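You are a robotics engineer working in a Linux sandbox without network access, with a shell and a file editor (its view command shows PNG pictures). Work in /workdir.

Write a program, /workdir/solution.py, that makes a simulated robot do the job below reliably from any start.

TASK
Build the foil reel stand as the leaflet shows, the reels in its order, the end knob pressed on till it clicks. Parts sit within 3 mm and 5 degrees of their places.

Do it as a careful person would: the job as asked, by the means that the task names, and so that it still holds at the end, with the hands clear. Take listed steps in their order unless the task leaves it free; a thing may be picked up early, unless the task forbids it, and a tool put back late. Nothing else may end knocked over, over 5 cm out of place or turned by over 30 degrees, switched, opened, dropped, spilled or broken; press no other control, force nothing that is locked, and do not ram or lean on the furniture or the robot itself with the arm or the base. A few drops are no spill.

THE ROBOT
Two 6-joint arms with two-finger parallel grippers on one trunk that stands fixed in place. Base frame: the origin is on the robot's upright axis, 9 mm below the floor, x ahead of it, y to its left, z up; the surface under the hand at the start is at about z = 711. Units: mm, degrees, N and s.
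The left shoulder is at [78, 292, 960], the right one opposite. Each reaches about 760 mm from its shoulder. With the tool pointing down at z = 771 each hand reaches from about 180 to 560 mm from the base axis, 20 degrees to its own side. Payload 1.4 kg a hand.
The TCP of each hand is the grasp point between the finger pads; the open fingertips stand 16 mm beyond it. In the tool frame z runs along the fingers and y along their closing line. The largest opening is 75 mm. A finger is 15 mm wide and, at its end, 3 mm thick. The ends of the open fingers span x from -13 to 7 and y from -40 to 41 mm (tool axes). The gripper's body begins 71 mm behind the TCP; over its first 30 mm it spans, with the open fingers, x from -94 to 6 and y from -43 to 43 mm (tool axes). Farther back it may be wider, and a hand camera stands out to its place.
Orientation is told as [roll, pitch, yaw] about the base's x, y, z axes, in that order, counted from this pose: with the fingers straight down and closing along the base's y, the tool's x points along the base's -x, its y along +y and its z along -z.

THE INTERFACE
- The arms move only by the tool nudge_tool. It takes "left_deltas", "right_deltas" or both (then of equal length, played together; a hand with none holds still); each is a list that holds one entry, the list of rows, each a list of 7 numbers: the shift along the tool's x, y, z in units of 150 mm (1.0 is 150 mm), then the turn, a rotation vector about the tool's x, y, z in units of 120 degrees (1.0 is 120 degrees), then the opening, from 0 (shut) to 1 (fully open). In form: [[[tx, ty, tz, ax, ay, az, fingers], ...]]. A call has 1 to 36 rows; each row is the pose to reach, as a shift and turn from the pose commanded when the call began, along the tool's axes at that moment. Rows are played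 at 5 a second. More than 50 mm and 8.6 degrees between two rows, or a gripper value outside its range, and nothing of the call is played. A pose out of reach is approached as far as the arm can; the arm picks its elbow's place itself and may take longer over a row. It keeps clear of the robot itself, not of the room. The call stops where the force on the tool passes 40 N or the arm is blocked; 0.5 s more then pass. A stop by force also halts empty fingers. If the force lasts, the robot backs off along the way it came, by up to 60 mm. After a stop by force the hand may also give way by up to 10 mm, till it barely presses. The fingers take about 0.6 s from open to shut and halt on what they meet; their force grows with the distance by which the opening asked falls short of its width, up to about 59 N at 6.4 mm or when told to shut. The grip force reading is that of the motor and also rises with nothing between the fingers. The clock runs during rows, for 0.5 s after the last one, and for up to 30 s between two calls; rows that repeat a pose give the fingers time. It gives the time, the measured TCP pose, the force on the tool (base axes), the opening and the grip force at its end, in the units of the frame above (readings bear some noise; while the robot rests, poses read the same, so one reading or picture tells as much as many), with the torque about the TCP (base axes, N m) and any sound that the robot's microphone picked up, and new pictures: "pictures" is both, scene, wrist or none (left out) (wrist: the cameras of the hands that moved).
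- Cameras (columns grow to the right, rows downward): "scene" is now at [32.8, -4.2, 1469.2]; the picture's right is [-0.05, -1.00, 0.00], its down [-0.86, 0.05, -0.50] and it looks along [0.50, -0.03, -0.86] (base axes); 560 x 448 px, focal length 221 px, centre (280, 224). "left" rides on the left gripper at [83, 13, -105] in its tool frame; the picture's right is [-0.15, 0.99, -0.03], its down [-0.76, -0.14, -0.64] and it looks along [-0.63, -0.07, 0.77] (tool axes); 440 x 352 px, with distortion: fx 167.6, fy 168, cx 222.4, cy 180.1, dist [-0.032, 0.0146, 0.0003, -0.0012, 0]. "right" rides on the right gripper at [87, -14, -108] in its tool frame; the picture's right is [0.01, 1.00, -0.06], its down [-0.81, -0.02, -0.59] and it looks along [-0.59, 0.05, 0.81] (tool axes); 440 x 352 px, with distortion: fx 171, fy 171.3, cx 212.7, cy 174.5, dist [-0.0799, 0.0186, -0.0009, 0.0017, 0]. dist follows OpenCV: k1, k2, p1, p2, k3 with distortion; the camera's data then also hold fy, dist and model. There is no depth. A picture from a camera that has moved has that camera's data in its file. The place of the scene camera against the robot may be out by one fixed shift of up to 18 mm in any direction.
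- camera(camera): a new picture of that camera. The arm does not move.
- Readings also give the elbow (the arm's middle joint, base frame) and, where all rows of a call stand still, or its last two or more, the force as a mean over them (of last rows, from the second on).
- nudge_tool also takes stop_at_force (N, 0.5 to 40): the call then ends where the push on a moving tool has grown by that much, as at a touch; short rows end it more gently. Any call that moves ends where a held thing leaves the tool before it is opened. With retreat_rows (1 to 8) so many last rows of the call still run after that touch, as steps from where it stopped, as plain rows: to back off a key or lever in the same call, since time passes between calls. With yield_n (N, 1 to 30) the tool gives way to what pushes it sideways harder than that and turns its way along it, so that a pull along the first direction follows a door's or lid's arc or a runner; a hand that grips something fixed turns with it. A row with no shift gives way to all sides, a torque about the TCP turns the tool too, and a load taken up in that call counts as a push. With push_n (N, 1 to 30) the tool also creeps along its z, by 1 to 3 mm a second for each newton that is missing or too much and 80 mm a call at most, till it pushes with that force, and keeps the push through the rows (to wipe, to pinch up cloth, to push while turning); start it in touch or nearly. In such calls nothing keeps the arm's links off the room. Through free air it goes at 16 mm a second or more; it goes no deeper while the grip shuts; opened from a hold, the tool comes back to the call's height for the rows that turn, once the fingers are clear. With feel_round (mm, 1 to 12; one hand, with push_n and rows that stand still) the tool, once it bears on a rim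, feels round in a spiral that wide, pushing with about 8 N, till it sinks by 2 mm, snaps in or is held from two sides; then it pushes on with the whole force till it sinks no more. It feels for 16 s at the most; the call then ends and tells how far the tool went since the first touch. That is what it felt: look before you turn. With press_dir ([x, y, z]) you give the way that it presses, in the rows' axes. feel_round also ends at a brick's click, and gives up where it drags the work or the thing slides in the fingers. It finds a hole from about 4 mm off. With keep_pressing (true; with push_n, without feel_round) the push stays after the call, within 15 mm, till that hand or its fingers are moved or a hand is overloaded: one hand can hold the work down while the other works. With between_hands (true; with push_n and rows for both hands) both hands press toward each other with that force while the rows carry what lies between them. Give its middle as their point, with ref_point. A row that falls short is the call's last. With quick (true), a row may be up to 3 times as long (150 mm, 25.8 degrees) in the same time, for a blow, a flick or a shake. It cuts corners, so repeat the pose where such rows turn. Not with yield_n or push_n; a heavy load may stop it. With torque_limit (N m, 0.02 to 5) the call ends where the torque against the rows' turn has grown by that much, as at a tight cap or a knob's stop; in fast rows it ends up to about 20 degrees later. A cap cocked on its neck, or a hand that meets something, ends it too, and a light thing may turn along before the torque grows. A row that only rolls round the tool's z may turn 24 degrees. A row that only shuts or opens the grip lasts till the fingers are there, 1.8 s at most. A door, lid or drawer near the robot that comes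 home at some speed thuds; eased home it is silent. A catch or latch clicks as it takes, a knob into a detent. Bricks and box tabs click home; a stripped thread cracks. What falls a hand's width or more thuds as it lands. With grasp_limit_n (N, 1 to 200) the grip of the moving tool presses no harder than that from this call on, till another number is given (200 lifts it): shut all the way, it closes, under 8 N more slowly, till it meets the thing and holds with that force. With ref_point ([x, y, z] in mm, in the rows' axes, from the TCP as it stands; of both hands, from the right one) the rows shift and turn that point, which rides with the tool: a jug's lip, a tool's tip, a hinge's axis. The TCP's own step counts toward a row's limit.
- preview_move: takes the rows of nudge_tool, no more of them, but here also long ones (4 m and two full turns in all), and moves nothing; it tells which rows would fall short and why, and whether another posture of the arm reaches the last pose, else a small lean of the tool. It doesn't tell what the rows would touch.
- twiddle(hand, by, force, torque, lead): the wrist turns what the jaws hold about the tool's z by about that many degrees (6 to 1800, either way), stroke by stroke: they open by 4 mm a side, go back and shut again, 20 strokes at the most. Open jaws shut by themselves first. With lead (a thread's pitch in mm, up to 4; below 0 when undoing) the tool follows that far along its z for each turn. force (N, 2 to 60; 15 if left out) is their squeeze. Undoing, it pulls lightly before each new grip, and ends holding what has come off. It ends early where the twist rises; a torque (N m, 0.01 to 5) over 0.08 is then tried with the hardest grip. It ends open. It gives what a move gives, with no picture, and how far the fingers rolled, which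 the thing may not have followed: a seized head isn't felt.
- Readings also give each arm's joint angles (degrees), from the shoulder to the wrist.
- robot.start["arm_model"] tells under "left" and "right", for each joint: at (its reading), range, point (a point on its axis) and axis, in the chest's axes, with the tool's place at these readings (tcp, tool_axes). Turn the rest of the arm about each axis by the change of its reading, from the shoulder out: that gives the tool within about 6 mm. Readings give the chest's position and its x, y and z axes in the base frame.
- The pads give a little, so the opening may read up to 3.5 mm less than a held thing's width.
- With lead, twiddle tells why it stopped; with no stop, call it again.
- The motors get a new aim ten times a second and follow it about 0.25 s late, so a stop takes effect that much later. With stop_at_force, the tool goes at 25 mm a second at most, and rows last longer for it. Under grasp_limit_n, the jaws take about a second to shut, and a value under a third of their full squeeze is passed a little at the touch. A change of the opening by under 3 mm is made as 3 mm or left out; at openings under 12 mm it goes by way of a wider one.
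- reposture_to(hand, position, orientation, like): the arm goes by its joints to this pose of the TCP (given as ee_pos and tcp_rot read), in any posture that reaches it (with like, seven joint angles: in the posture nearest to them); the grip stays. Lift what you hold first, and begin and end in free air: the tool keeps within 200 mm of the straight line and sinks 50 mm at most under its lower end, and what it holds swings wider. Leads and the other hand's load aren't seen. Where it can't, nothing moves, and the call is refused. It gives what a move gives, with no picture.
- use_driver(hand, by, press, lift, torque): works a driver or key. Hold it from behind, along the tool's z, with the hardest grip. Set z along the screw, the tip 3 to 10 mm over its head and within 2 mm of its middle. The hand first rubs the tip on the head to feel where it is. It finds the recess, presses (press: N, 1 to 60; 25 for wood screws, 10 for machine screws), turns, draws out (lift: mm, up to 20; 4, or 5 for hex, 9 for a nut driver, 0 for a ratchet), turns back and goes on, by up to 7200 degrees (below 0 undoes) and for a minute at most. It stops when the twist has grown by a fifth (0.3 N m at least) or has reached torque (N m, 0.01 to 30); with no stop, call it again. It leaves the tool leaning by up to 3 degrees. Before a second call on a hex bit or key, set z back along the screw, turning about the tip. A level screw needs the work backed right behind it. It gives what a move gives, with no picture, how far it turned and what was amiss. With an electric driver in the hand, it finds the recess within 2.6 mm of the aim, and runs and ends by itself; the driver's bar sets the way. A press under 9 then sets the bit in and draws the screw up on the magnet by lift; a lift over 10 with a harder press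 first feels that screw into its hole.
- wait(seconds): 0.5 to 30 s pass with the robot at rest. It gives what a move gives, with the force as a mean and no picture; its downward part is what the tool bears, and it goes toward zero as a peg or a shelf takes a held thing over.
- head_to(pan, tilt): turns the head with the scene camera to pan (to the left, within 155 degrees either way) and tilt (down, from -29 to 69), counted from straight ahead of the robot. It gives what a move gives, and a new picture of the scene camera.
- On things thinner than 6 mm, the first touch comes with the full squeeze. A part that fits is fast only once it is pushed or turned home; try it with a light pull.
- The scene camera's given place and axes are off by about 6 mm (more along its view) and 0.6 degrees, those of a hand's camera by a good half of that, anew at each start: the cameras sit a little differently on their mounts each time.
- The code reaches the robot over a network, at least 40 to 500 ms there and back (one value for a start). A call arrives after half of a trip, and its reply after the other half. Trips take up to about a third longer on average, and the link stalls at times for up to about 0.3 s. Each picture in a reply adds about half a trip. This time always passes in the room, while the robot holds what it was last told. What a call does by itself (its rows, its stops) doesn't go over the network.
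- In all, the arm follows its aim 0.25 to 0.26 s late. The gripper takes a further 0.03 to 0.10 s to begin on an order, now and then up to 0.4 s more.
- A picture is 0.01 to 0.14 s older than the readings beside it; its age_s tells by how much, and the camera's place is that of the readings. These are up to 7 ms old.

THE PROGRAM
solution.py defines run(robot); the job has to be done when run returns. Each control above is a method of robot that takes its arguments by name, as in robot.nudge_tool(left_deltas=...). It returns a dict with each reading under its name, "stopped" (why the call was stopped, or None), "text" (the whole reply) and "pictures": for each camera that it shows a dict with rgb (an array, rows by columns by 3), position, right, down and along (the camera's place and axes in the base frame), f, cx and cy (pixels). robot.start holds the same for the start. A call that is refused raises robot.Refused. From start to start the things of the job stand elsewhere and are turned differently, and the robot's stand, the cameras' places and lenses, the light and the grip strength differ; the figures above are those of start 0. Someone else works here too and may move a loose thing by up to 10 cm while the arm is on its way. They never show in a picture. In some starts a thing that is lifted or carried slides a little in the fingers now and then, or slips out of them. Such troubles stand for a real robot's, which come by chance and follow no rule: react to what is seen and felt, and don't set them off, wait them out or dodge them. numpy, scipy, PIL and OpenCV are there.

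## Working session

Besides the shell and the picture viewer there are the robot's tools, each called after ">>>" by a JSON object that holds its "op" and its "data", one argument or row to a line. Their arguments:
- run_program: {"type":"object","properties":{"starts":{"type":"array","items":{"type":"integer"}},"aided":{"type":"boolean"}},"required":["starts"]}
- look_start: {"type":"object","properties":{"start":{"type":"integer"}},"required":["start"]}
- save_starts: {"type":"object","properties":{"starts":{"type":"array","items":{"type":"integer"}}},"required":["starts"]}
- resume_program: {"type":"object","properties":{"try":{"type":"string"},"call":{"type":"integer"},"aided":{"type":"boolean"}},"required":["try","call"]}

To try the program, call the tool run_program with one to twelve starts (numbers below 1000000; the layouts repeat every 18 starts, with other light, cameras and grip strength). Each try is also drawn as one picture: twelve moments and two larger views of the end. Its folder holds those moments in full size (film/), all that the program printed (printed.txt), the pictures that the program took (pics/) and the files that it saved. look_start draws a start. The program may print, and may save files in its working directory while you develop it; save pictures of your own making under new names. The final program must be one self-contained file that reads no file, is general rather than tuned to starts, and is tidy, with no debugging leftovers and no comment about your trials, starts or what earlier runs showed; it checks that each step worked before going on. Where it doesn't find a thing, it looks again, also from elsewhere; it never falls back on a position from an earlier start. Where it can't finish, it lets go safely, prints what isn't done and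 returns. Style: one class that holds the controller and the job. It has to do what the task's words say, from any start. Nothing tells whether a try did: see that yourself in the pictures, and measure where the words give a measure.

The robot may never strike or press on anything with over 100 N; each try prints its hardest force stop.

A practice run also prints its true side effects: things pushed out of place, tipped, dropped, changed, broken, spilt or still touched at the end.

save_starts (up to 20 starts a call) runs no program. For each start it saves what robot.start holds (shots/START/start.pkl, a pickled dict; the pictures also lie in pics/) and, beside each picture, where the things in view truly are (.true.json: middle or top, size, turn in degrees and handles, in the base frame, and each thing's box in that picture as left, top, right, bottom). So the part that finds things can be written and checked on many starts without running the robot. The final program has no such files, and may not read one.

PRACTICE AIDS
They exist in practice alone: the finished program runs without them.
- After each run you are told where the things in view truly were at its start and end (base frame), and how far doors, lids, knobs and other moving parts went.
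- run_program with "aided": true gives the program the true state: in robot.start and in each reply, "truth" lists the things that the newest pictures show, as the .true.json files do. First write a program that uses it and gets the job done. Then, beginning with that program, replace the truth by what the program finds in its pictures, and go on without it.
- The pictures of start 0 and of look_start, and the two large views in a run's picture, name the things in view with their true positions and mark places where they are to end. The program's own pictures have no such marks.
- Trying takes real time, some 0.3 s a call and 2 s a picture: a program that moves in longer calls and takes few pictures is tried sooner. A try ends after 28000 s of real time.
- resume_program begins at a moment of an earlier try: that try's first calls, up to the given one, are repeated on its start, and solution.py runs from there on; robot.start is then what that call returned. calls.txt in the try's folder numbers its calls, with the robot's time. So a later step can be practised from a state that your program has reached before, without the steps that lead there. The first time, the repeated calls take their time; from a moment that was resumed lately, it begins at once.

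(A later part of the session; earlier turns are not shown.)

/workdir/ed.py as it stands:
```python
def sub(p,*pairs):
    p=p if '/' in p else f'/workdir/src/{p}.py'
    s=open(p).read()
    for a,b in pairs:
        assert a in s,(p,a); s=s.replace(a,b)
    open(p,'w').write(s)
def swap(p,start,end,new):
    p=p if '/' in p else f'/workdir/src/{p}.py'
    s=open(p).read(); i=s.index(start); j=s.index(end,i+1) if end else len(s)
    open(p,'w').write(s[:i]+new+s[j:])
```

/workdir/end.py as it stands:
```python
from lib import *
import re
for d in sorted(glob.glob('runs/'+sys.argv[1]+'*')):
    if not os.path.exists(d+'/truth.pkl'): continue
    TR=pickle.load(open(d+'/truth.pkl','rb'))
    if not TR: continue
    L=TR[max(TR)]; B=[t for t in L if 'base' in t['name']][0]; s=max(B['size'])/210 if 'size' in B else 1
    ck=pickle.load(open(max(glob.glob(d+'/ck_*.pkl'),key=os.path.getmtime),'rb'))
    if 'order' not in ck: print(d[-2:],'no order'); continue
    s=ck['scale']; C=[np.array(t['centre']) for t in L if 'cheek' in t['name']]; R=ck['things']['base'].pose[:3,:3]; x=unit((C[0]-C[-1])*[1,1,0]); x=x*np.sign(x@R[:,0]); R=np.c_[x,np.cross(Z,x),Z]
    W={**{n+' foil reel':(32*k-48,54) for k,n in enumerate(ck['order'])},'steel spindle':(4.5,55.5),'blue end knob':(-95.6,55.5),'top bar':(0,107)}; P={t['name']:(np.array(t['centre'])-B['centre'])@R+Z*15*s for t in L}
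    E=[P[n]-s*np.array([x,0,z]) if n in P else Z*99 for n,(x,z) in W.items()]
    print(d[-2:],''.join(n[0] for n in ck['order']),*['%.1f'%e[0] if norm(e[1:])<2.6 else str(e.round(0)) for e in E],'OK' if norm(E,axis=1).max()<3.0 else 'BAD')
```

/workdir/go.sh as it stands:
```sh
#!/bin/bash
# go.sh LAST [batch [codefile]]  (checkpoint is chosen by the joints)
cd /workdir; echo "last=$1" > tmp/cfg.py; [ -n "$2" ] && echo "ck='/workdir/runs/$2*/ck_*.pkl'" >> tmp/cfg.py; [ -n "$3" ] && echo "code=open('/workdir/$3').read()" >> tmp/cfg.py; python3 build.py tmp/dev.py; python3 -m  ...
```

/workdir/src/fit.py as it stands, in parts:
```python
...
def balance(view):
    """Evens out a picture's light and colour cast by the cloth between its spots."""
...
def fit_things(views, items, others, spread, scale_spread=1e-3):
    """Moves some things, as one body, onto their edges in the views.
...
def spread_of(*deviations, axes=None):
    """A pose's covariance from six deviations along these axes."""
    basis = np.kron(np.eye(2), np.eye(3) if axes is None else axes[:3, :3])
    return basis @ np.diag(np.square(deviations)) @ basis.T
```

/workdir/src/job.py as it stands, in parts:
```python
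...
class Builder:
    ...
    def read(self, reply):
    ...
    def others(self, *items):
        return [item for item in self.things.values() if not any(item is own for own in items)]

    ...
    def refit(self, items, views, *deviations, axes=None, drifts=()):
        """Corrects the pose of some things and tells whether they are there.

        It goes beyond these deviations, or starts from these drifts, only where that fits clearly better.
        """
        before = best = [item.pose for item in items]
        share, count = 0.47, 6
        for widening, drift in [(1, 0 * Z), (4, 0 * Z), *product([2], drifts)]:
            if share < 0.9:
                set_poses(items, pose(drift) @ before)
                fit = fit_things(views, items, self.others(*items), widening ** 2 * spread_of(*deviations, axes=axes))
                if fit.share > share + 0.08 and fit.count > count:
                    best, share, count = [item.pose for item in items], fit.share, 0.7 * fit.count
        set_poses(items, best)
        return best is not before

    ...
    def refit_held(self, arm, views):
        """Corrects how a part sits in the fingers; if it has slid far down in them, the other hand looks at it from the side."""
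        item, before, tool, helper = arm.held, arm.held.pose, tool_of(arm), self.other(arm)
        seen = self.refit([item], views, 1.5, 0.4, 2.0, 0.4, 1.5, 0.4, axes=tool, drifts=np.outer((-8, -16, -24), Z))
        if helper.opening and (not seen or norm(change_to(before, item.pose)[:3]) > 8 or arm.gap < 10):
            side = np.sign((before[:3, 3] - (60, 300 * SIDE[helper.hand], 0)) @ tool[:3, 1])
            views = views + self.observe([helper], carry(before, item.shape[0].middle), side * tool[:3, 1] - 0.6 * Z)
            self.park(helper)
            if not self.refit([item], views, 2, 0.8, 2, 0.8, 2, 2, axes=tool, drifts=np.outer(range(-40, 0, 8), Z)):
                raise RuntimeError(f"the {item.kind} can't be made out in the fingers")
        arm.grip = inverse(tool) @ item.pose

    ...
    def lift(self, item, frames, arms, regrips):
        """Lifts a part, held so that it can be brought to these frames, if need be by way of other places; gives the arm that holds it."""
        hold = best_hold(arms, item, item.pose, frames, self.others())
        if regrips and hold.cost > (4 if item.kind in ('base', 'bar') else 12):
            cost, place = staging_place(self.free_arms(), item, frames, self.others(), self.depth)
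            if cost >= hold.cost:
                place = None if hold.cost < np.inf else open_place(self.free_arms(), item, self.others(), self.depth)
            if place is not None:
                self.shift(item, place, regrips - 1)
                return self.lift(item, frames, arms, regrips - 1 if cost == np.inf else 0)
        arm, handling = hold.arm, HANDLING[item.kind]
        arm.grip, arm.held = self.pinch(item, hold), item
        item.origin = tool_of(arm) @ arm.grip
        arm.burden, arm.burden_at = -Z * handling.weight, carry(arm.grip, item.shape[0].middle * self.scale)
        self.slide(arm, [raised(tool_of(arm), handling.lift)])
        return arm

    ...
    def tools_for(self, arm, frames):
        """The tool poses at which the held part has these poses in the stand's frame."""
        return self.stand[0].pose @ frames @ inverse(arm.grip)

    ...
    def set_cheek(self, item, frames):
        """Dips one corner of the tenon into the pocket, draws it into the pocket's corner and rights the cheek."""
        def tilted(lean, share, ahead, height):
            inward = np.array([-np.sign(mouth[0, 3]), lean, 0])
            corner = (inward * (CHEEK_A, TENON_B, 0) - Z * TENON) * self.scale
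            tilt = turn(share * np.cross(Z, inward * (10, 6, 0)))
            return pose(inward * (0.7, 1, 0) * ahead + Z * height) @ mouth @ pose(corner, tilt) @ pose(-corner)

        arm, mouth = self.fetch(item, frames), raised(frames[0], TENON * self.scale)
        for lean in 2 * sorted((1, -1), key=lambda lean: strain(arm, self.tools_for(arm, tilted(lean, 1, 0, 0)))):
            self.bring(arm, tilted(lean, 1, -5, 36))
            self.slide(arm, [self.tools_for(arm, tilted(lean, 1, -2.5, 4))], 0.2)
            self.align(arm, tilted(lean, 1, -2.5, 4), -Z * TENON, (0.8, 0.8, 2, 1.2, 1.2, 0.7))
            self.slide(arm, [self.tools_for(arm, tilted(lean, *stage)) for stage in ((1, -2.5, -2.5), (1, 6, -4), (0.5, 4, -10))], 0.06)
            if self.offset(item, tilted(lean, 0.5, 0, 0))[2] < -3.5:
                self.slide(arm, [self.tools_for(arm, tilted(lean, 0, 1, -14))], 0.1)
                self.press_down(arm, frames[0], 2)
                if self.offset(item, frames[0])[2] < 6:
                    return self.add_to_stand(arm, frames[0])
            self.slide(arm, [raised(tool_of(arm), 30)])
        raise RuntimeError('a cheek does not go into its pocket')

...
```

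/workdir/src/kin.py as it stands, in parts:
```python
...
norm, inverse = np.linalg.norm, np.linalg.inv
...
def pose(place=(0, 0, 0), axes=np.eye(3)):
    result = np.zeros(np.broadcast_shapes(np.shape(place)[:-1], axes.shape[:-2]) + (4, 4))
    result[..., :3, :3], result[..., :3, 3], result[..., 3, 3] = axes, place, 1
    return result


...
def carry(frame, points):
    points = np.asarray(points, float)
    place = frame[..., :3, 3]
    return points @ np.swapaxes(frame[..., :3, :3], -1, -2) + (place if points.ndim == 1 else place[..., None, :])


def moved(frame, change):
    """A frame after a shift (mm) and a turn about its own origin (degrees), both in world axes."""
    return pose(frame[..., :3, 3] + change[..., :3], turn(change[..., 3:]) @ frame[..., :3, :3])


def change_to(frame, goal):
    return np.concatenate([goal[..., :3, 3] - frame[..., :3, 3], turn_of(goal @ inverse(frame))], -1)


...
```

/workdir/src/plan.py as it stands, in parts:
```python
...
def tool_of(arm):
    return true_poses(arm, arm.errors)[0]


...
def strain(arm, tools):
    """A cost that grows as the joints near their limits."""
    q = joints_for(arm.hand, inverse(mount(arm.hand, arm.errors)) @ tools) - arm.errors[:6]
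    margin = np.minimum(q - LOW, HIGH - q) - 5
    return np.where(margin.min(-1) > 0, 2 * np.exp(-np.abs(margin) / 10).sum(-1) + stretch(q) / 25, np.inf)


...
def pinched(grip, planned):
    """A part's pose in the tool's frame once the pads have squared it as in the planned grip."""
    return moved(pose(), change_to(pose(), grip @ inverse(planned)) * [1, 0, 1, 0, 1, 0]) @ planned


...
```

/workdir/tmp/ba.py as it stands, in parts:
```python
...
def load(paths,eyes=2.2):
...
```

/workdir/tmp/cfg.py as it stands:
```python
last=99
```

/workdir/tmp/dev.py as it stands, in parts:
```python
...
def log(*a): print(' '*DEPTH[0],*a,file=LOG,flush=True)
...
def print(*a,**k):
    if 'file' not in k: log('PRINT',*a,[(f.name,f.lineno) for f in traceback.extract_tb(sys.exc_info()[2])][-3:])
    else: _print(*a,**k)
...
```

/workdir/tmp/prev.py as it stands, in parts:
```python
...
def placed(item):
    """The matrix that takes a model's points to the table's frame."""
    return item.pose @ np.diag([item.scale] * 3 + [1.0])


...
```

```bash
cd /workdir && ./sm 057 "" 10; ./py end.py 057; ./lg 175 400 | cut -c1-150 | sed -n '28,90p'
```

```text
runs/057_start174: ba26 ch38 ch55 re78 da96 co111 si131 sp150 kn229 ba273 
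 64 SLID cheek [-1.1 0.6 -5.9 -0.1 1.6 -1.1]
 88 SLID red [-0.1 -1 -3.3 -1.7 0.3 0 ]
runs/057_start175: ba26 ch53 ch73 
 82 SLID cheek [-1.3 0.4 1.7 0.3 -3.2 -3.1]
 PRINT Trouble: a cheek does not go into its pocket [(persist, 2003), (set_part, 2018), (set_cheek, 1756)]
 PRINT Trouble: a cheek does not go into its pocket [(persist, 2003), (set_part, 2018), (set_cheek, 1756)]
 PRINT Trouble: a cheek does not go into its pocket [(persist, 2003), (set_part, 2018), (set_cheek, 1756)]
 PRINT Trouble: a cheek does not go into its pocket [(persist, 2003), (set_part, 2018), (set_cheek, 1756)]
 220 SLID cheek [-6.6 0.7 6.9 0.6 2.4 1.1]
 PRINT Trouble: a cheek does not go into its pocket [(persist, 2003), (set_part, 2018), (set_cheek, 1756)]
 235 SLID cheek [3.4 -0.3 -1.9 0.1 0.4 0.3]
 PRINT Trouble: a cheek does not go into its pocket [(persist, 2003), (set_part, 2018), (set_cheek, 1756)]
 PRINT Trouble: a cheek does not go into its pocket [(persist, 2003), (set_part, 2018), (set_cheek, 1756)]
runs/057_start176: ba26 ch38 ch57 re75 da93 co113 si133 sp155 kn224 ba266 
runs/057_start177: ba26 ch52 ch71 co89 da107 re123 si142 sp161 kn235 ba269 
runs/057_start178: ba26 ch39 ch59 co81 da98 re119 si138 sp177 kn243 ba281 
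 !! 32 nudge_tool stopped in row 27 (right hand): the held thing left the tool; the commanded pose is now the measured one []
 PRINT Trouble: the base is not where it was [(play, 1355), (read, 2111), (read, 1338)]
 39 found base [476.8 -120.9 14.8] tilt 0 [([473.0, -119.0, 720.0], 0)]
 72 SLID cheek [5.7 0.3 -9.8 -1.2 -5.9 -1.1]
 !! 334 nudge_tool stopped in row 6 (right hand): the held thing left the tool; the commanded pose is now the measured one []
 PRINT Trouble: the bar is not where it was [(play, 1355), (read, 2111), (read, 1338)]
 341 found bar [276.6 -215.9 8.9] tilt 0 [([273.0, -214.0, 714.0], 0)]
runs/057_start179: ba26 ch43 ch59 co77 da99 re115 si137 sp157 kn245 ba286 
runs/057_start180: ba50 ch61 ch82 co101 da122 re137 si155 sp174 kn266 ba305 
 PRINT Trouble: the leaflet was not found [(prepare, 2119), (prepare, 1977), (find_all, 1543)]
runs/057_start181: ba26 ch26 ch47 co64 da81 re97 si114 sp134 kn207 ba248 
runs/057_start182: ba27 ch55 ch73 re94 da110 co128 si149 sp174 kn244 ba286 
 86 SLID cheek [7.6 3.6 -25.6 -0.3 1 -0.7]
runs/057_start183: ba27 ch41 ch58 re77 da94 co110 si127 sp147 kn240 ba280 
 203 SLID spindle [0.8 3.4 -0.5 0.2 -0.1 -0.3]
runs/057_start191: ba26 ch26 ch44 re63 da81 co96 si115 sp132 kn219 ba261 
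runs/057_start194: ba26 ch56 ch80 re98 da113 co129 si152 sp175 kn224 ba265 
 !! 34 nudge_tool stopped in row 5 (right hand): the held thing left the tool; the commanded pose is now the measured one []
 PRINT Trouble: the base is not where it was [(play, 1355), (read, 2111), (read, 1338)]
 41 found base [469.7 -122.4 14.6] tilt 0 [([472.0, -115.0, 713.0], 0)]
 88 SLID cheek [8.5 0.9 -18.1 -1 -4.2 -1.2]
74 rscd 0.6 -1.4 -0.3 0.6 -0.1 -0.1 -0.8 OK
75 rscd [  -8. -115.  -19.] [-218. -169.  -19.] [-130. -133.  -19.] [-220. -151.  -19.] [271. -47. -33.] [ 173. -106.  -37.] [ 195. -139.  -95.] BAD
76 rscd -0.8 0.4 -1.4 -0.1 -0.3 -1.1 -1.8 OK
77 csrd 0.3 -0.3 -0.9 -1.6 -0.4 -0.4 0.0 OK
78 csrd -0.4 -0.4 -0.5 -0.8 -0.3 -0.9 0.2 OK
79 csrd -0.3 -1.8 -1.2 -0.7 0.7 -0.0 -0.0 OK
80 csrd -0.6 -0.1 -1.8 -2.2 -0.9 -0.7 -1.3 OK
81 csrd -0.7 -0.2 -0.8 -0.4 -0.1 0.3 0.1 OK
82 rscd 0.7 0.6 0.4 0.3 0.6 -0.0 1.0 OK
83 rscd -0.7 -0.1 -1.8 -1.2 0.0 -0.6 -1.9 OK
91 rscd -0.8 0.7 -0.8 -0.3 0.5 [ 0.  0. 99.] 0.0 BAD
94 rscd 1.3 0.6 -1.3 -0.0 0.9 0.2 -1.0 OK
 60 fingers left 0 15.2 54.7 [0.1 0.3 0 ]
 63 fit cheek 0.88/69 0.92/84 0.53/75 0.44/82 0.30/82 [-1.8 0.2 0 0.2 -0.2 -0.2]
 63 fit base 0.96/220 [0 -0.6 0.1 0 0 0.1]
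 66 settle [-0.3 1.8 -2.1 0.5 0.2 0.2] 2 ->1.2
 67 slide [2.2 3.8 5 1.1 -0.7 -0.1]
 67 offset cheek [0.1 0.7 -4.7 1.1 -0.7 -0.1]
 70 offset cheek [-0.5 1 1.4 0.2 0.1 0.1]
 71 fingers left 30.2 30.0 0.1 [-0.1 0.7 -1.1]
 73 fit base 0.97/138 [-0.3 -0.4 0.2 0 0 0 ]
 73 fit cheek 0.95/69 [-0.5 -0.5 0.4 0 0.1 -0.2]
 73 offset cheek [-0.5 -0.5 0.4 0 0.1 -0.2]
 == CK 73 cheek 2 t 174.6
 73 offset cheek [-167 15.2 -0.3 0.1 0 -168.7]
 76 fit cheek 0.91/69 [0.5 -0.1 0.3 0 0 0.7]
 78 settle [-0.9 0.7 -0.7 -0.2 0.1 0.3] 1 ->0.6
 79 fingers left 0 15.2 55.0 [0 -0.1 0.1]
 82 fit cheek 0.81/83 0.92/105 [0 0.4 -2.1 1 -3.5 2.4]
 82 SLID cheek [-1.3 0.4 1.7 0.3 -3.2 -3.1]
 82 fit base 0.85/274 0.86/273 [-0.5 -0.1 0.2 -0.1 0 -0.3]
 84 settle [-0.5 -0.5 1.6 -0.1 0 -0.2] 1 ->1.0
 85 slide [-1.1 2.6 9 0.9 0.6 0.5]
 85 offset cheek [1.2 -0.7 -1 0.9 0.6 0.5]
 88 fit cheek 0.94/102 [0.7 -0.1 -0.8 0.1 0 0 ]
 88 fit base 0.82/288 0.82/287 [0.2 0 0.3 0 0 0.2]
 90 settle [-0.6 1.1 0.4 0.4 0.4 0 ] 1 ->0.4
 91 slide [-0.3 2 12.2 0.8 0.3 0.2]
 91 offset cheek [2.3 6.7 2.1 0.8 0.3 0.2]
 94 fit cheek 0.92/105 [-0.3 0 -0.2 0 0 -0.2]
 94 fit base 0.85/256 0.84/256 [0.1 -0.4 0.1 -0.1 0 0 ]
 96 settle [-0.1 1 -0.4 0.3 0.3 -0.1] 1 ->0.6
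 97 slide [-1.7 2.8 9.1 0.9 0.8 0.3]
 97 offset cheek [0.5 -0.5 -0.9 0.9 0.8 0.3]
 100 fit cheek 0.93/102 [0.6 0 -0.7 0.1 -0.7 0 ]
 100 fit base 0.81/289 0.81/289 [-0.1 0.3 0.1 0 0 0 ]
 101 slide [3.3 1.5 0.6 0.7 -0.2 -0.2]
 111 settle [-0.9 3.5 -0.6 0.3 0.7 0.2] 10 ->2.5
 112 slide [-0.2 1.9 12.9 0.7 0.4 0.2]
 112 offset cheek [2.3 6.4 2.8 0.7 0.4 0.2]
 PRINT Trouble: a cheek does not go into its pocket [('persist', 2003), ('set_part', 2018), ('set_cheek', 1756)]
 113 recover
 == CK 113 recover t 255.2
 115 fit cheek 0.93/105 [-0.8 -0.1 1.2 -0.1 1.2 0 ]
 115 fit base 0.82/240 0.84/241 [0.4 0.3 0 0 0 -0.2]
 118 settle [-1.5 1.5 -0.1 0.1 0.3 0 ] 2 ->0.3
 119 slide [-0.4 2.4 8 0.8 0.7 0.4]
 119 offset cheek [1.8 -1 -1.9 0.8 0.7 0.4]
 122 fit cheek 0.92/102 [0.5 0 -0.9 0.1 -0.4 0 ]
 122 fit base 0.84/246 0.82/248 [0.2 -0.1 0.1 0 0 0 ]
 123 slide [1.5 4.4 0.8 0.9 -0.4 -0.1]
 126 settle [-4 2.2 -0.8 0.5 0.8 0.1] 3 ->1.3
 127 slide [-1.6 -3.6 10.6 -0.6 1.1 0.2]
 127 offset cheek [0.4 -0.1 0.7 -0.6 1.1 0.2]
 130 fit cheek 0.94/99 [-0.4 0 1 -0.1 0.8 -0.1]
 130 fit base 0.84/265 0.83/265 [0.1 0 -0.2 -0.1 0 0 ]
 134 settle [-1.4 1.5 0.4 0.5 0.1 0 ] 3 ->1.0
 135 slide [-1.1 2.7 8.3 0.8 1.3 0.4]
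 135 offset cheek [0.7 -0.7 -1.6 0.8 1.3 0.4]
 139 fit cheek 0.92/105 [0.3 0 -0.7 0.1 -0.9 -0.1]
 139 fit base 0.84/267 0.85/267 [-0.1 0.2 0.2 0 0 0 ]
 145 settle [0.5 0.6 1.5 0.1 0.1 0.1] 5 ->1.4
 146 slide [-1.6 -3.5 10.4 -0.5 1.1 0.2]
 146 offset cheek [0.5 0.1 0.6 -0.5 1.1 0.2]
 PRINT Trouble: a cheek does not go into its pocket [('persist', 2003), ('set_part', 2018), ('set_cheek', 1756)]
```

```bash
cd /workdir && cat vw.py; ./py vw.py 057_start175 3 0 82 88 2>&1 | tail -3; ./lg 175 400 | cut -c1-150 | sed -n '1,27p'
```

```text
from lib import *
# vw.py RUN scale crop n[:name] ...
d=sorted(glob.glob('runs/*'+sys.argv[1].strip('-')+'*'))[-1]; sc=float(sys.argv[2]); crop=int(sys.argv[3]); ims=[]
for a in sys.argv[4:]:
    n,_,name=a.partition(':'); raw=n.endswith('r'); v,T=pickle.load(open(f'{d}/v{n.strip("r")}.pkl','rb'))
    I=[t for k,t in T.items() if name and k.startswith(name.replace('_',' '))][:1]; I+=[t for t in T.values() if not any(t is i for i in I)]
    im=cv2.resize(v.rgb,None,fx=sc,fy=sc,interpolation=cv2.INTER_CUBIC) if raw else draw(v,I,sc,rot=False)
    if crop:
        c=((project(v,I[0].pose[:3,3]) if name else v.centre)*sc).astype(int); c=np.clip(c,crop//2,np.array(im.shape[1::-1])-crop//2); im=im[c[1]-crop//2:c[1]+crop//2,c[0]-crop//2:c[0]+crop//2]
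    im=np.ascontiguousarray(im); cv2.putText(im,n,(3,14),0,.5,(255,0,0),1); ims.append(im)
save('a',tile(ims,min(len(ims),max(1,1500//ims[0].shape[1]))))
runs/057_start175
 26 look right 1 None
 26 fit leaflet 0.98/211 [0.5 2.8 -1.3 0.1 0.1 0.1]
 order (['red', 'silver', 'copper', 'dark'], np.float64(0.5779569525446806))
 ['red', 'silver', 'copper', 'dark'] 0.972
 == CK 26 base t 76.4
 28 fit base 0.98/273 [-0.6 -0.2 0.8 0 0.1 0 ]
 31 settle [1 1.2 1.1 0.1 -0.4 0 ] 2 ->0.4
 32 fingers right 0 46.6 55.1 [0.1 -0.5 0 ]
 33 slide [-1.6 -1.4 -2.8 -0.1 0.1 0 ]
 35 fit base 0.88/308 0.88/308 0.88/308 0.88/308 0.02/296 [0.7 -0.6 0.3 0.3 0.1 -0.1]
 36 slide [1 -2.1 4.2 -0.4 0 -0.2]
 37 fingers right 61.6 61.4 0.1 [4.9 0.4 1.3]
 39 fit base 0.97/266 [0.9 -1.8 0.8 0 0 -0.1]
 41 fit base 0.96/341 [1.2 0 -0.7 0 0 0 ]
 42 slide [-0.1 3.3 1.7 0.1 -0.3 0.1]
 45 settle [-2.8 -1.7 -1.7 0.2 0.3 -0.1] 3 ->1.0
 46 fingers right 0 22.6 55.0 [-0.1 0.6 0 ]
 47 slide [-1.7 -1.9 -4.2 -0.5 0.4 0 ]
 49 fit base 0.90/283 [-0.9 -0.2 0.2 0.2 0.5 -0.1]
 50 slide [1 -1.5 2.7 -0.5 -0.2 0.2]
 51 fingers right 37.6 37.7 0.0 [7.1 3.1 3.5]
 53 fit base 0.96/317 [0.4 -1.2 0 0 0 0.4]
 == CK 53 cheek 1 t 132.1
 53 offset cheek [-243.1 27.5 -0.2 0 0 -168.8]
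 56 fit cheek 0.84/54 0.85/56 [0.3 0.1 0.1 0 0 1.3]
 59 settle [-0.8 -0.8 -0.7 0.2 0.1 -0.3] 2 ->1.0
```

View /workdir/tmp/a.png

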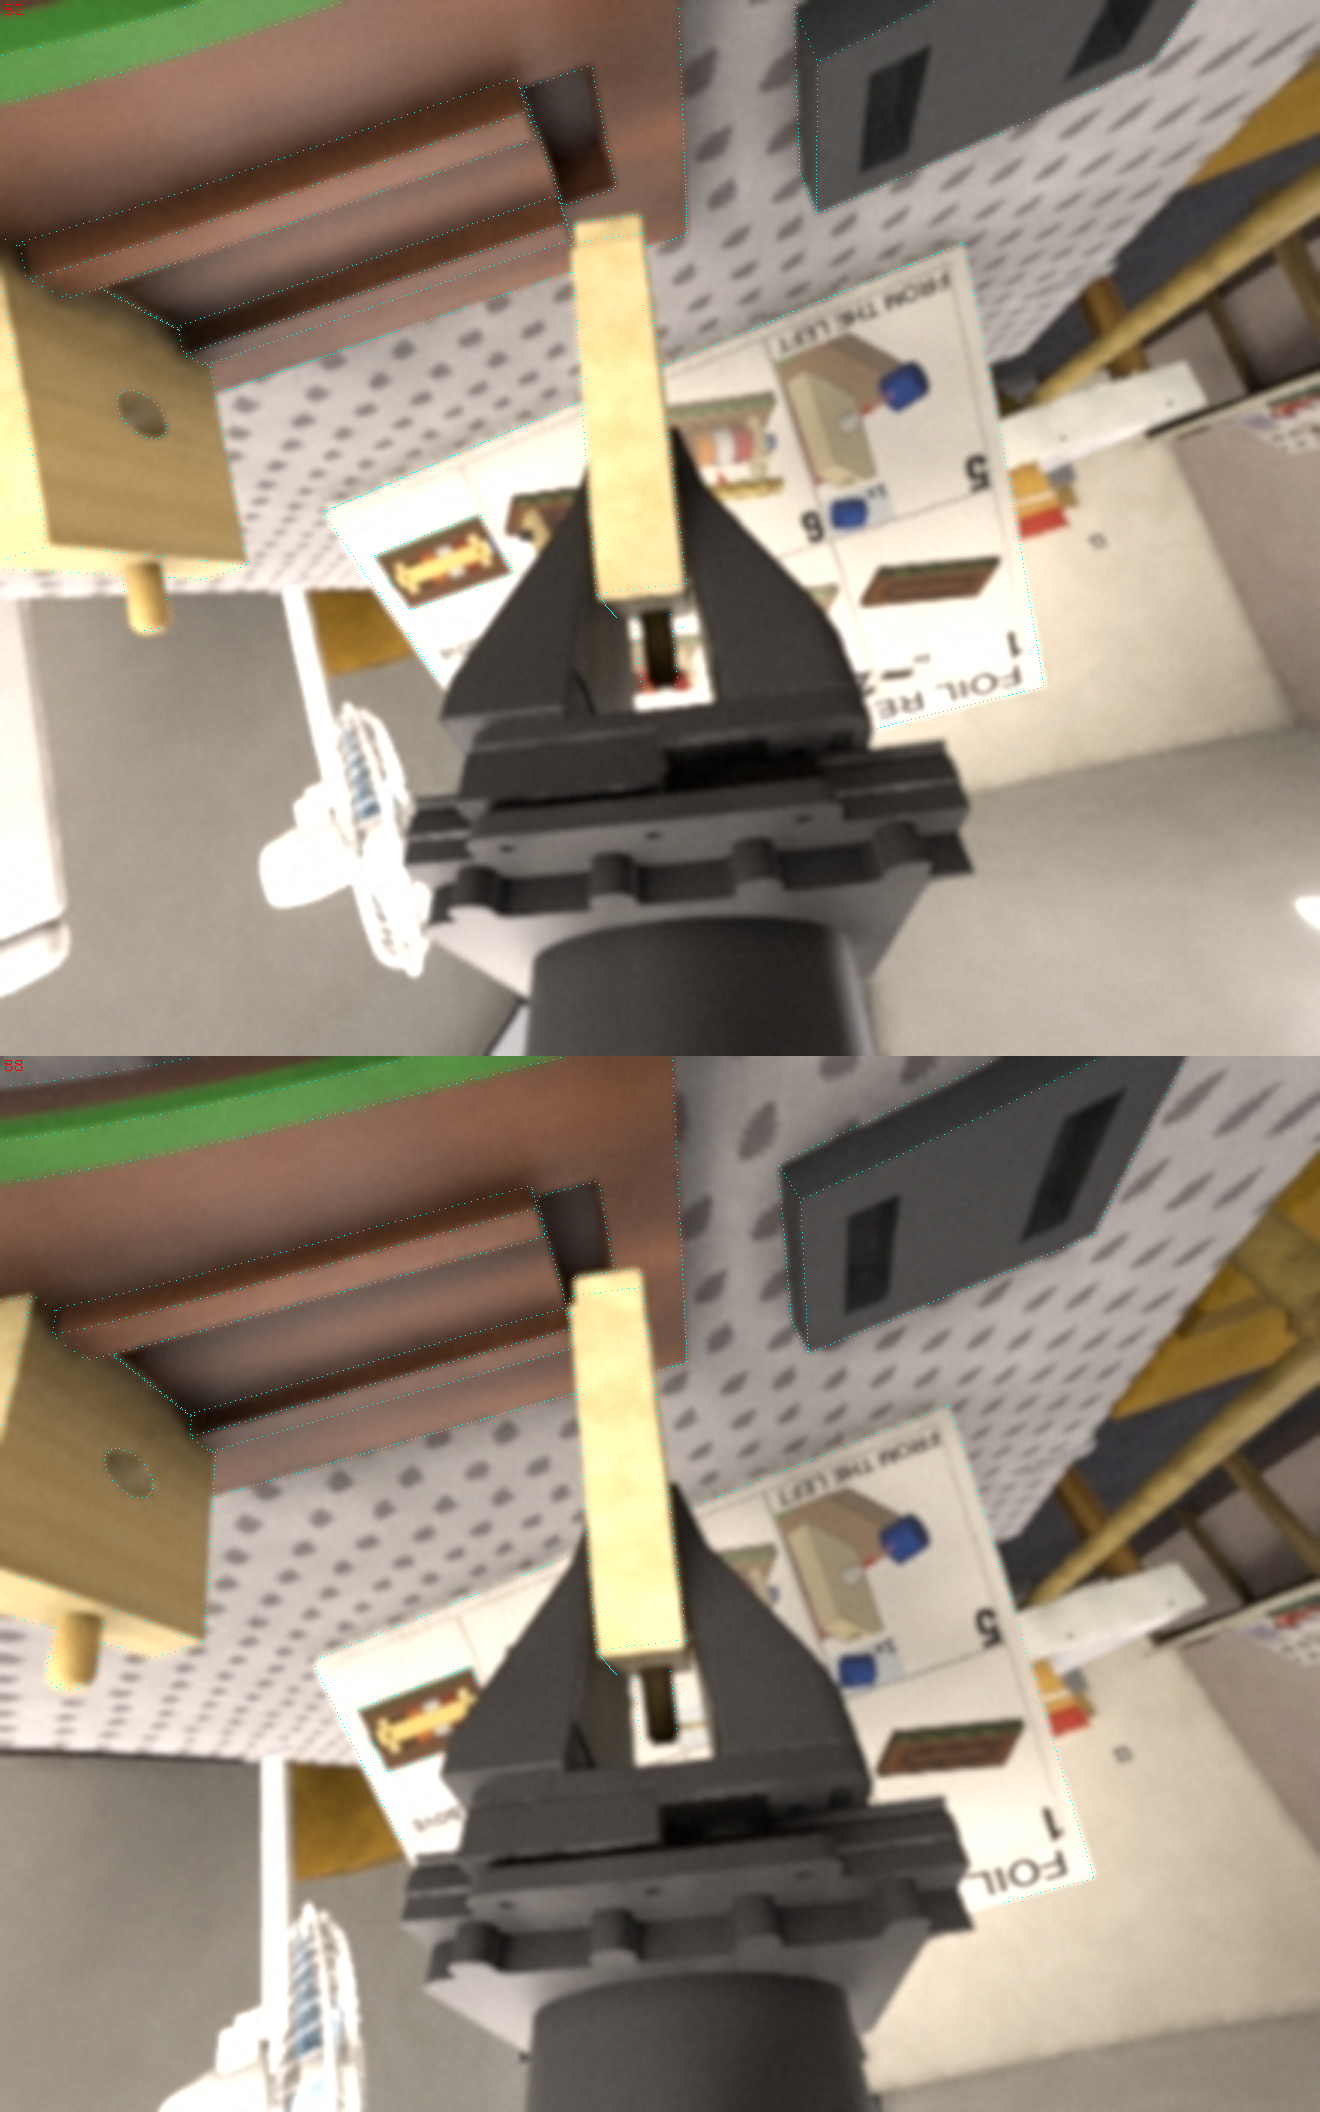

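```bash
cd /workdir && cat > tmp/heldstats.py <<'EOF'
import glob,re,numpy as np,collections
np.set_printoptions(precision=2,suppress=True,linewidth=200)
S=collections.defaultdict(list)
for f in sorted(glob.glob('runs/0[45]*/log.txt')):
    if int(f[5:8])<44: continue
    held=False; acc=np.zeros(6); L=open(f).read().split('\n')
    for i,l in enumerate(L):
        m=re.match(r' *\d+ fingers \w+ ([\d.]+) ',l)
        if m: held=float(m[1])==0; acc=np.zeros(6)
        m=re.match(r' *(\d+) fit (\w+) (.*?) \[(.*)\]',l)
        if m and held and m[2]!='base':
            v=np.array(m[4].split(),float); k=m[2] if m[2] in('cheek','spindle','knob','bar') else 'reel'
            S[k].append(v)
            if np.abs(v[[3,5]]).max()>1.1 or abs(v[1])>1.5: print(f[5:17],m[1],m[2],m[3],v)
for k,v in S.items(): print(k,len(v),np.mean(v,0),np.std(v,0))
EOF
python3 tmp/heldstats.py | tail -50; sed -n 1,121p src/fit.py
```

```text
045_start93/ 108 cheek 0.41/137 0.86/153 0.87/154 0.86/154 0.87/153 0.81/162 0.53/136 [ 8.2 -1.3 21.2  0.9  0.4  3. ]
050_start124 162 silver 0.92/124 [-1.2  2.4 -0.2  0.2 -1.3  0.4]
051_start130 165 silver 0.97/132 [ 1.1  1.9 -1.2  0.2 -0.4  0.3]
057_start175 82 cheek 0.81/83 0.92/105 [-0.   0.4 -2.1  1.  -3.5  2.4]
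cheek 256 [-0.37 -0.06  1.03 -0.01 -0.47  0.06] [2.28 0.32 4.11 0.27 1.55 0.35]
reel 349 [-0.59  0.    0.08  0.01 -0.44  0.05] [0.8  0.32 0.98 0.04 0.57 0.16]
spindle 83 [-0.04  0.01  0.27  0.04 -0.35  0.09] [1.07 0.59 0.93 0.15 1.09 0.26]
knob 72 [-1.04 -0.02 -0.69  0.04  0.93  0.04] [0.87 0.18 0.54 0.05 0.46 0.06]
bar 76 [-0.48  0.02  0.21  0.   -0.16 -0.03] [1.12 0.23 0.87 0.13 0.42 0.2 ]

# Fitting models to pictures by their edges. Brightness counts less than hue, as the cloth is spotted in grey.
OPPONENT = np.array([[0.2, 0.2, 0.2], [0.8, -0.8, 0], [0.45, 0.45, -0.9]], np.float32)
PALETTE = np.array(list(COLOURS.values()), float)
STEP = 0.5


def balance(view):
    """Evens out a picture's light and colour cast by the cloth between its spots."""
    white = np.percentile(view.rgb, 85, axis=(0, 1)) + 1
    if len(view.spots) > 5:
        between = on_level(view.pose, view.spots)[:, None] + circle(np.zeros(3), Z, 12.5, 9)
        colours = np.median(sample(view.rgb, project(view, between)), 1) + 1
        unclipped = colours[colours.max(1) <= max(245, np.percentile(colours.max(1), 20))]
        nearness = 1 / (1 + (norm(pixel_grid(view, 8)[:, :, None] - pixels_of(view, view.spots), axis=3) / 30) ** 2) ** 2
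        light = cv2.resize(nearness @ colours.mean(1) / nearness.sum(2), view.rgb.shape[1::-1])
        white = np.median(unclipped / unclipped.mean(1, keepdims=True), 0) * light[..., None]
    view.even = view.rgb * (185 / white).astype(np.float32)
    view.opponent, view.likeness = blur(view.even @ OPPONENT.T, 0.6), {}


def borders(material, *names):
    """For each edge point, whether one of these materials lies next to it."""
    return np.isin(material[:, :2], [MATERIALS.index(name) for name in names]).any(1)


def edge_probes(view, items, others, reach):
    """Visible edge points of some things, and how much each offset across the edge looks like it."""
    eye = view.pose[:3, 3]
    found = [edge_points(item, eye, max(2.0, 2.2 * norm(item.pose[:3, 3] - eye) / view.focal[0])) for item in items]
    points, tangents = (np.vstack(column) for column in zip(*found))
    pixels = project(view, points)
    along = project(view, points + 0.1 * tangents) - pixels
    size = norm(along, axis=1) * 10 * norm(points - eye, axis=1) / view.focal[0]
    keep = in_picture(view, pixels, 3) & (size > 0.1) & (points[:, 2] > -1)
    if keep.sum() < 4:
        return None
    points, pixels, along, size = points[keep], pixels[keep], unit(along[keep]), size[keep]
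    normals = along[:, ::-1] * [1, -1]
    beside = pixels + np.array([-0.35, 0.35, -1.8, 1.8, -4, 4])[:, None, None] * normals
    distance, material, _ = shown(view, items + others, beside)
    colours = (PALETTE @ OPPONENT.T)[material]
    jump = colours[1] - colours[0]
    keep = distance[:2].min(0) > norm(points - eye, axis=1) * 0.97
    keep &= (material[0] == material[2]) & (material[1] == material[3]) & (material[0] != material[1])
    keep &= (material != MATERIALS.index('hand'))[:4].all(0) | borders(material.T, 'hand')
    if keep.sum() < 4:
        return None
    points, pixels, along, normals, jump, size, material = (a[keep] for a in (points, pixels, along, normals, jump, size, material.T))
    offsets = np.arange(-reach - 1, reach + 1.01, STEP)
    line = pixels[:, None] + offsets[:, None] * normals[:, None]
    profile = sum(sample(view.opponent, line + shift * along[:, None]) for shift in (-0.9, 0, 0.9)) / 3
    slope = profile[:, 2:] - profile[:, :-2]
    # Where hue differs, light and shade may turn the step in brightness either way; so may glare on a reel of little hue.
    hued = norm(jump[:, 1:], axis=1) > 25
    vague = (~hued & (norm(jump, axis=1) < 35)) | (borders(material, 'dark', 'silver') & ~borders(material, 'cloth', 'core'))
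    signed = np.einsum('nkc,nc->nk', slope, unit(jump * np.where(hued[:, None], [0.3, 1, 1], 1)))
    response = np.where(vague[:, None], norm(slope, axis=2), np.maximum(signed, 0))
    strength = response / (response + np.maximum(0.07 * norm(jump, axis=1) * ~vague, 4)[:, None])
    peak = np.zeros(response.shape, bool)
    peak[:, 1:-1] = (response[:, 1:-1] > response[:, :-2]) & (response[:, 1:-1] >= response[:, 2:]) & (strength[:, 1:-1] > 0.3)
    before, after = np.roll(response, 1, 1), np.roll(response, -1, 1)
    at = offsets[1:-1] + STEP * np.clip((after - before) / (2 * np.maximum(2 * response - before - after, 1e-6)), -1, 1)
    by_point = np.stack([((project(view, points + 0.1 * axis) - pixels) * normals).sum(1) * 10 for axis in (X, Y, Z)], 1)
    return dict(points=points, by_point=by_point, strength=strength, merit=strength * peak, at=at, weight=np.minimum(size, 1) * np.where(vague, 0.3, 1))


def best_guess(slope, probes, spread):
    """The change of pose, drawn from this spread, that puts the most edges where the pictures have them."""
    draws = np.random.default_rng(0).standard_normal((400, len(spread)))
    strength, middle, mean = probes['strength'], probes['strength'].shape[1] // 2, np.zeros(len(spread))
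    tie = inverse(spread) / 2
    for width in (3.0, 2.0, 1.0, 0.6):
        smooth = np.pad(cv2.GaussianBlur(strength ** 2, (15, 1), width), ((0, 0), (1, 1)))
        tries = np.vstack([mean, mean + draws @ np.linalg.cholesky(spread).T])
        column = np.clip(np.rint(slope @ tries.T / STEP).astype(int) + middle + 1, 0, smooth.shape[1] - 1)
        best = tries[np.argsort((tries @ tie * tries).sum(1) - probes['weight'] @ np.take_along_axis(smooth, column, 1))[:16]]
        mean, spread = best[0], np.cov(best.T) + 0.05 * spread
    return mean


def fit_things(views, items, others, spread, scale_spread=1e-3):
    """Moves some things, as one body, onto their edges in the views.

    spread is the covariance of the first thing's shift and turn. Gives the number of the edge points
    and the share of them that are borne out.
    """
    prior = np.diag(np.r_[np.full(6, 1e-6), scale_spread ** 2])
    prior[:6, :6] += spread
    total, result = np.zeros(7), SimpleNamespace(share=0.0, count=0)
    for reach, width in ((14, 1.0), (6, 0.15), (3, 0), (3, 0)):
        found = [p for p in (edge_probes(view, items, others + view.hands, reach) for view in views) if p]
        if not found:
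            break
        probes = {key: np.concatenate([p[key] for p in found]) for key in found[0]}
        origin, by_point, rows = items[0].pose[:3, 3].copy(), probes['by_point'], np.arange(len(probes['at']))
        slope = np.c_[by_point, np.radians(np.cross(probes['points'] - origin, by_point)),
                      ((probes['points'] - origin * [1, 1, 0]) * by_point).sum(1) / 100]
        change = best_guess(slope, probes, prior * width) if width else np.zeros(7)
        for gate in (1.5, 1.0, 0.7, 0.5):
            apart = probes['at'] - (slope @ change)[:, None]
            merit = probes['merit'] ** 2 / (1 + (apart / gate / 1.5) ** 2) ** 2
            pick = merit.argmax(1)
            weight = probes['weight'] * merit[rows, pick] / 0.45 ** 2
            firmness = slope.T @ (slope * weight[:, None]) + inverse(prior)
            change = np.linalg.solve(firmness, slope.T @ (weight * probes['at'][rows, pick]) - np.linalg.solve(prior, total))
        total += change
        motion = moved(pose(origin), change[:6]) @ pose(-origin)
        for item in items:
            item.pose = motion @ moved(item.pose, np.r_[(item.pose[:3, 3] - origin * [1, 1, 0]) * change[6] / 100, 0, 0, 0])
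            item.scale *= 1 + change[6] / 100
        borne = (np.abs(apart[rows, pick]) < 0.9) & (probes['merit'][rows, pick] > 0.4)
        result = SimpleNamespace(share=np.average(borne, weights=probes['weight']), count=probes['weight'].sum())
    return result


def spread_of(*deviations, axes=None):
    """A pose's covariance from six deviations along these axes."""
    basis = np.kron(np.eye(2), np.eye(3) if axes is None else axes[:3, :3])
    return basis @ np.diag(np.square(deviations)) @ basis.T
```

```bash
cd /workdir && cat lib.py | head -40; cat > tmp/t175.py <<'EOF'
from lib import *
d='runs/057_start175'
TR=pickle.load(open(d+'/truth.pkl','rb'))
for n in (63,82,88,94):
    v,T=pickle.load(open(f'{d}/v{n}.pkl','rb'))
    print(n,[t for t in TR[n] if 'cheek' in t['name'] or 'base' in t['name']])
    it=T['cheek 1' if n==63 else 'cheek 2']; arm=v.state; tool=tool_of(arm)
    print(carry(placed(it),40*Z), Rotation.from_matrix(it.pose[:3,:3]).as_euler('xyz',degrees=True), np.degrees(np.arccos(it.pose[2,2])), carry(placed(T['base']),15*Z))
EOF
./py tmp/t175.py | cut -c1-900
```

```text
import pickle,json,glob,os,sys,time
for f in os.environ.get('PARTS','kin cam dots parts fit find leaf plan job').split():
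    p=f'/workdir/src/{f}.py'
    if os.path.exists(p): exec(compile(open(p).read(),p,'exec'))
np.set_printoptions(precision=2,suppress=True,linewidth=170)
def save(n,im): cv2.imwrite('/workdir/tmp/'+n+'.png',np.clip(im,0,255).astype(np.uint8)[...,::-1] if im.ndim==3 else np.clip(im,0,255).astype(np.uint8))
def ortho(v,F,a,b,ra,rb,off=(0,0,0),sc=4,grid=10):
    A,B=np.meshgrid(np.arange(ra[0],ra[1],1/sc),np.arange(rb[0],rb[1],1/sc))
    P=carry(F,A[...,None]*a+B[...,None]*b+np.array(off)); im=np.ascontiguousarray(np.clip(sample(v.rgb.astype(np.float32),project(v,P))*1.4,0,255).astype(np.uint8))
    for x in range(int(np.ceil(ra[0]/grid))*grid,ra[1],grid):
        for y in range(int(np.ceil(rb[0]/grid))*grid,rb[1],grid): cv2.circle(im,(int((x-ra[0])*sc),int((y-rb[0])*sc)),2 if x%50==0 and y%50==0 else 1,(255,0,0) if x==0 or y==0 else (0,255,255),-1)
    return im
def tile(ims,cols):
    H=max(i.shape[0] for i in ims);W=max(i.shape[1] for i in ims)
    ims=[cv2.copyMakeBorder(i,0,H-i.shape[0],0,W-i.shape[1],0) for i in ims]
    while len(ims)%cols: ims.append(np.zeros_like(ims[0]))
    return np.vstack([np.hstack(ims[i:i+cols]) for i in range(0,len(ims),cols)])
def draw(v,items,sc=3,crop=None,rot=True,allv=False):
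    im=cv2.resize(np.clip(v.rgb,0,255).astype(np.uint8),None,fx=sc,fy=sc,interpolation=cv2.INTER_CUBIC); eye=v.pose[:3,3]; PP=[]
    for it in items:
        if not any(b.lines or b.rings for b in it.shape): continue
        P,_=edge_points(it,eye,max(1,1.5*np.linalg.norm(it.pose[:3,3]-eye)/v.focal[0])); d,_,_=cast(items+getattr(v,'hands',[]),eye,unit(P-eye))
        p=project(v,P[allv|(d>np.linalg.norm(P-eye,axis=1)-2)]); p=p[in_picture(v,p)]; PP.append(p)
        for x,y in ((p+.5)*sc).astype(int): im[y,x]=(0,255,255)
    if crop and len(PP[0]):
        c=((PP[0].min(0)+PP[0].max(0))/2*sc).astype(int); c=np.clip(c,crop//2,np.array(im.shape[1::-1])-crop//2); im=im[c[1]-crop//2:c[1]+crop//2,c[0]-crop//2:c[0]+crop//2]
    return np.ascontiguousarray(im[::-1,::-1]) if rot and v.size[0]==440 else im
def survey_of(s):
    B=pickle.load(open(sorted(glob.glob(f'runs/*_start{s}/survey.pkl'))[-1],'rb'))
    for a in B['arms'].values(): a.errors=np.delete(a.errors,range(12,18))
    for v in [B['scene']]+B['views']:
        v.rgb=v.rgb.astype(np.float32); v.hands=[]; balance(v); v.state=getattr(v,'state',None)
        if v.state: v.hands=[SimpleNamespace(kind='hand',pose=v.pose@inverse(moved(v.state.eye,B['arms'][v.state.hand].errors[18:24])),scale=1,shape=hand_shape(75))]
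    return SimpleNamespace(**B)
def truth_of(s):
    T={}
    for f in glob.glob(f'/workdir/shots/{s}/pics/*.true.json'):
        d=json.load(open(f))
        for t in (d if isinstance(d,list) else d['things']): T[t['name']]=t
    return T
63 [{'name': 'reel stand base', 'centre': [526.0, -32.0, 726.0], 'size': [206.0, 108.0, 29.0], 'yaw': -99.0, 'tilt': 0, 'foot_top_z': [711.0, 741.0]}, {'name': 'stand cheek', 'centre': [576.0, 202.0, 770.0], 'size': [16.0, 55.0, 110.0], 'yaw': -87.0, 'tilt': 0, 'foot_top_z': [715.0, 825.0]}, {'name': 'stand cheek', 'centre': [514.0, -97.0, 822.0], 'size': [16.0, 55.0, 110.0], 'yaw': -100.0, 'tilt': 12, 'foot_top_z': [764.0, 880.0]}]
[ 505.51 -104.96  111.06] [   6.02  -10.1  -100.26] 11.746621497013534 [518.18 -40.09  14.77]
82 [{'name': 'reel stand base', 'centre': [526.0, -32.0, 726.0], 'size': [206.0, 108.0, 29.0], 'yaw': -99.0, 'tilt': 0, 'foot_top_z': [711.0, 741.0]}, {'name': 'stand cheek', 'centre': [533.0, 31.0, 822.0], 'size': [16.0, 55.0, 110.0], 'yaw': -99.0, 'tilt': 12, 'foot_top_z': [764.0, 880.0]}, {'name': 'stand cheek', 'centre': [514.0, -102.0, 770.0], 'size': [16.0, 55.0, 110.0], 'yaw': -99.0, 'tilt': 0, 'foot_top_z': [715.0, 825.0]}]
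[522.43  23.05 111.61] [   9.14   10.49 -101.86] 13.882124191583078 [517.86 -39.23  15.2 ]
88 [{'name': 'reel stand base', 'centre': [526.0, -32.0, 726.0], 'size': [206.0, 108.0, 29.0], 'yaw': -99.0, 'tilt': 0, 'foot_top_z': [711.0, 741.0]}, {'name': 'stand cheek', 'centre': [540.0, 32.0, 820.0], 'size': [16.0, 55.0, 110.0], 'yaw': -97.0, 'tilt': 14, 'foot_top_z': [761.0, 879.0]}, {'name': 'stand cheek', 'centre': [514.0, -102.0, 770.0], 'size': [16.0, 55.0, 110.0], 'yaw': -99.0, 'tilt': 0, 'foot_top_z': [715.0, 825.0]}]
[528.85  23.91 111.17] [  -5.96    9.76 -100.52] 11.417389129339782 [517.82 -39.44  15.51]
94 [{'name': 'reel stand base', 'centre': [526.0, -32.0, 726.0], 'size': [206.0, 108.0, 29.0], 'yaw': -99.0, 'tilt': 0, 'foot_top_z': [711.0, 741.0]}, {'name': 'stand cheek', 'centre': [538.0, 32.0, 821.0], 'size': [16.0, 55.0, 110.0], 'yaw': -96.0, 'tilt': 10, 'foot_top_z': [764.0, 878.0]}, {'name': 'stand cheek', 'centre': [514.0, -102.0, 770.0], 'size': [16.0, 55.0, 110.0], 'yaw': -99.0, 'tilt': 0, 'foot_top_z': [715.0, 825.0]}]
[527.03  23.95 111.52] [  6.2    9.68 -99.43] 11.48068644611851 [517.46 -39.44  15.58]
```

```bash
cd /workdir && cat > tmp/t175.py <<'EOF'
from lib import *
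d='runs/057_start175'
v,T=pickle.load(open(f'{d}/v82.pkl','rb')); it=T['cheek 2']
tool=v.hands[0].pose
ch=np.kron(np.eye(2),tool[:3,:3])@np.array([0,.4,-2.1,1,-3.5,2.4])
grip=inverse(tool)@moved(it.pose,-ch)
for n in (82,88,94,100,115,122,130):
    v,T=pickle.load(open(f'{d}/v{n}.pkl','rb')); v.rgb=v.rgb.astype(np.float32); balance(v); it=T['cheek 2']; tool=v.hands[0].pose
    out=[]
    for dev in ((1.5,.4,2,.4,1.5,.4),(6,.4,8,.4,6,.4),(6,1.6,8,1.6,6,1.6)):
        it.pose=p=tool@grip
        f=fit_things([v],[it],[t for t in T.values() if t is not it],spread_of(*dev,axes=tool))
        out.append('%.2f/%d %s'%(f.share,f.count,np.round(np.kron(np.eye(2),tool[:3,:3].T)@change_to(p,it.pose),1)))
    print(n,*out)
EOF
./py tmp/t175.py | cut -c1-900
```

```text
82 0.81/82 [-0.4  0.8  0.4 -0.2 -1.4  0.8] 0.80/80 [-0.4  0.8  0.1 -0.1 -2.1  0.7] 0.92/105 [-0.   0.4 -2.1  1.  -3.6  2.4]
88 0.85/80 [ 0.2  0.8 -0.  -0.3 -0.5  0.7] 0.83/80 [ 0.2  0.8 -0.1 -0.3 -0.8  0.7] 0.87/80 [ 0.2  0.9  0.1 -0.5 -0.1  0.9]
94 0.87/83 [-0.1  0.8 -0.4 -0.3 -1.1  0.3] 0.88/79 [-0.1  0.8 -0.8 -0.1 -2.1  0.4] 0.90/76 [-0.2  1.3 -0.  -1.  -0.8 -0.6]
100 0.87/81 [ 0.4  0.8 -0.4 -0.4 -0.5  0.5] 0.88/81 [ 0.4  0.7 -0.4 -0.4 -0.7  0.6] 0.89/77 [ 0.5  1.1 -0.4 -0.9 -0.2  0.2]
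115 0.88/82 [-0.1  0.7 -0.4 -0.2 -0.3  0.7] 0.86/83 [-0.1  0.7 -0.8 -0.1 -0.9  0.7] 0.89/89 [-0.   0.4 -1.2  0.6 -1.6  1.6]
122 0.86/82 [ 0.1  0.6 -0.3 -0.4  0.1  0.5] 0.85/82 [ 0.1  0.6 -0.4 -0.4  0.1  0.5] 0.87/78 [ 0.1  0.8 -0.4 -0.7  0.5  0.3]
130 0.84/78 [-0.1  0.7 -0.5 -0.2 -0.3  0.7] 0.84/77 [ 0.   0.7 -0.9 -0.1 -0.8  0.6] 0.97/72 [ 0.   1.4 -0.7 -1.  -0.3 -0.8]
```

```bash
cd /workdir && cat > tmp/e91.py <<'EOF'
from ed import *
sub('job',
("""        It goes beyond these deviations, or starts from these drifts, only where that fits clearly better.
""","""        It goes beyond these deviations, or starts from these drifts, only where that fits clearly better; small deviations are firm.
"""),
("""                fit = fit_things(views, items, self.others(*items), widening ** 2 * spread_of(*deviations, axes=axes))
""","""                spread = spread_of(*(size if size < 0.5 else widening * size for size in deviations), axes=axes)
                fit = fit_things(views, items, self.others(*items), spread)
"""),
("""        seen = self.refit([item], views, 1.5, 0.4, 2.0, 0.4, 1.5, 0.4,""","""        item.pose = tool @ pinched(arm.grip, arm.first_grip)
        seen = self.refit([item], views, 1.5, 0.4, 2.0, 0.4, 1.5, 0.4,"""),
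("""        item.origin = tool_of(arm) @ arm.grip
""","""        item.origin, arm.first_grip = tool_of(arm) @ arm.grip, arm.grip
"""),
("""        for lean in 2 * sorted((1, -1), key=lambda lean: strain(arm, self.tools_for(arm, tilted(lean, 1, 0, 0)))):
""","""        leans = sorted((1, -1), key=lambda lean: strain(arm, self.tools_for(arm, tilted(lean, 1, 0, 0))))
        for short, lean in product((2.5, 6), leans):
"""),
("tilted(lean, 1, -2.5, 4)","tilted(lean, 1, -short, 4)"),
("((1, -2.5, -2.5), (1, 6, -4)","((1, -short, -2.5), (1, 6, -4)"),
)
EOF
PYTHONPATH=. python3 tmp/e91.py; sed -i 's/for short, lean in product((2.5, 6), leans)/for short, lean in product((6, 2.5), leans)/' src/job.py; ./go.sh 2 057; sed -i 's/for short, lean in product((6, 2.5), leans)/for short, lean in product((2.5, 6), leans)/' src/job.py
```

```text
2169 lines
```

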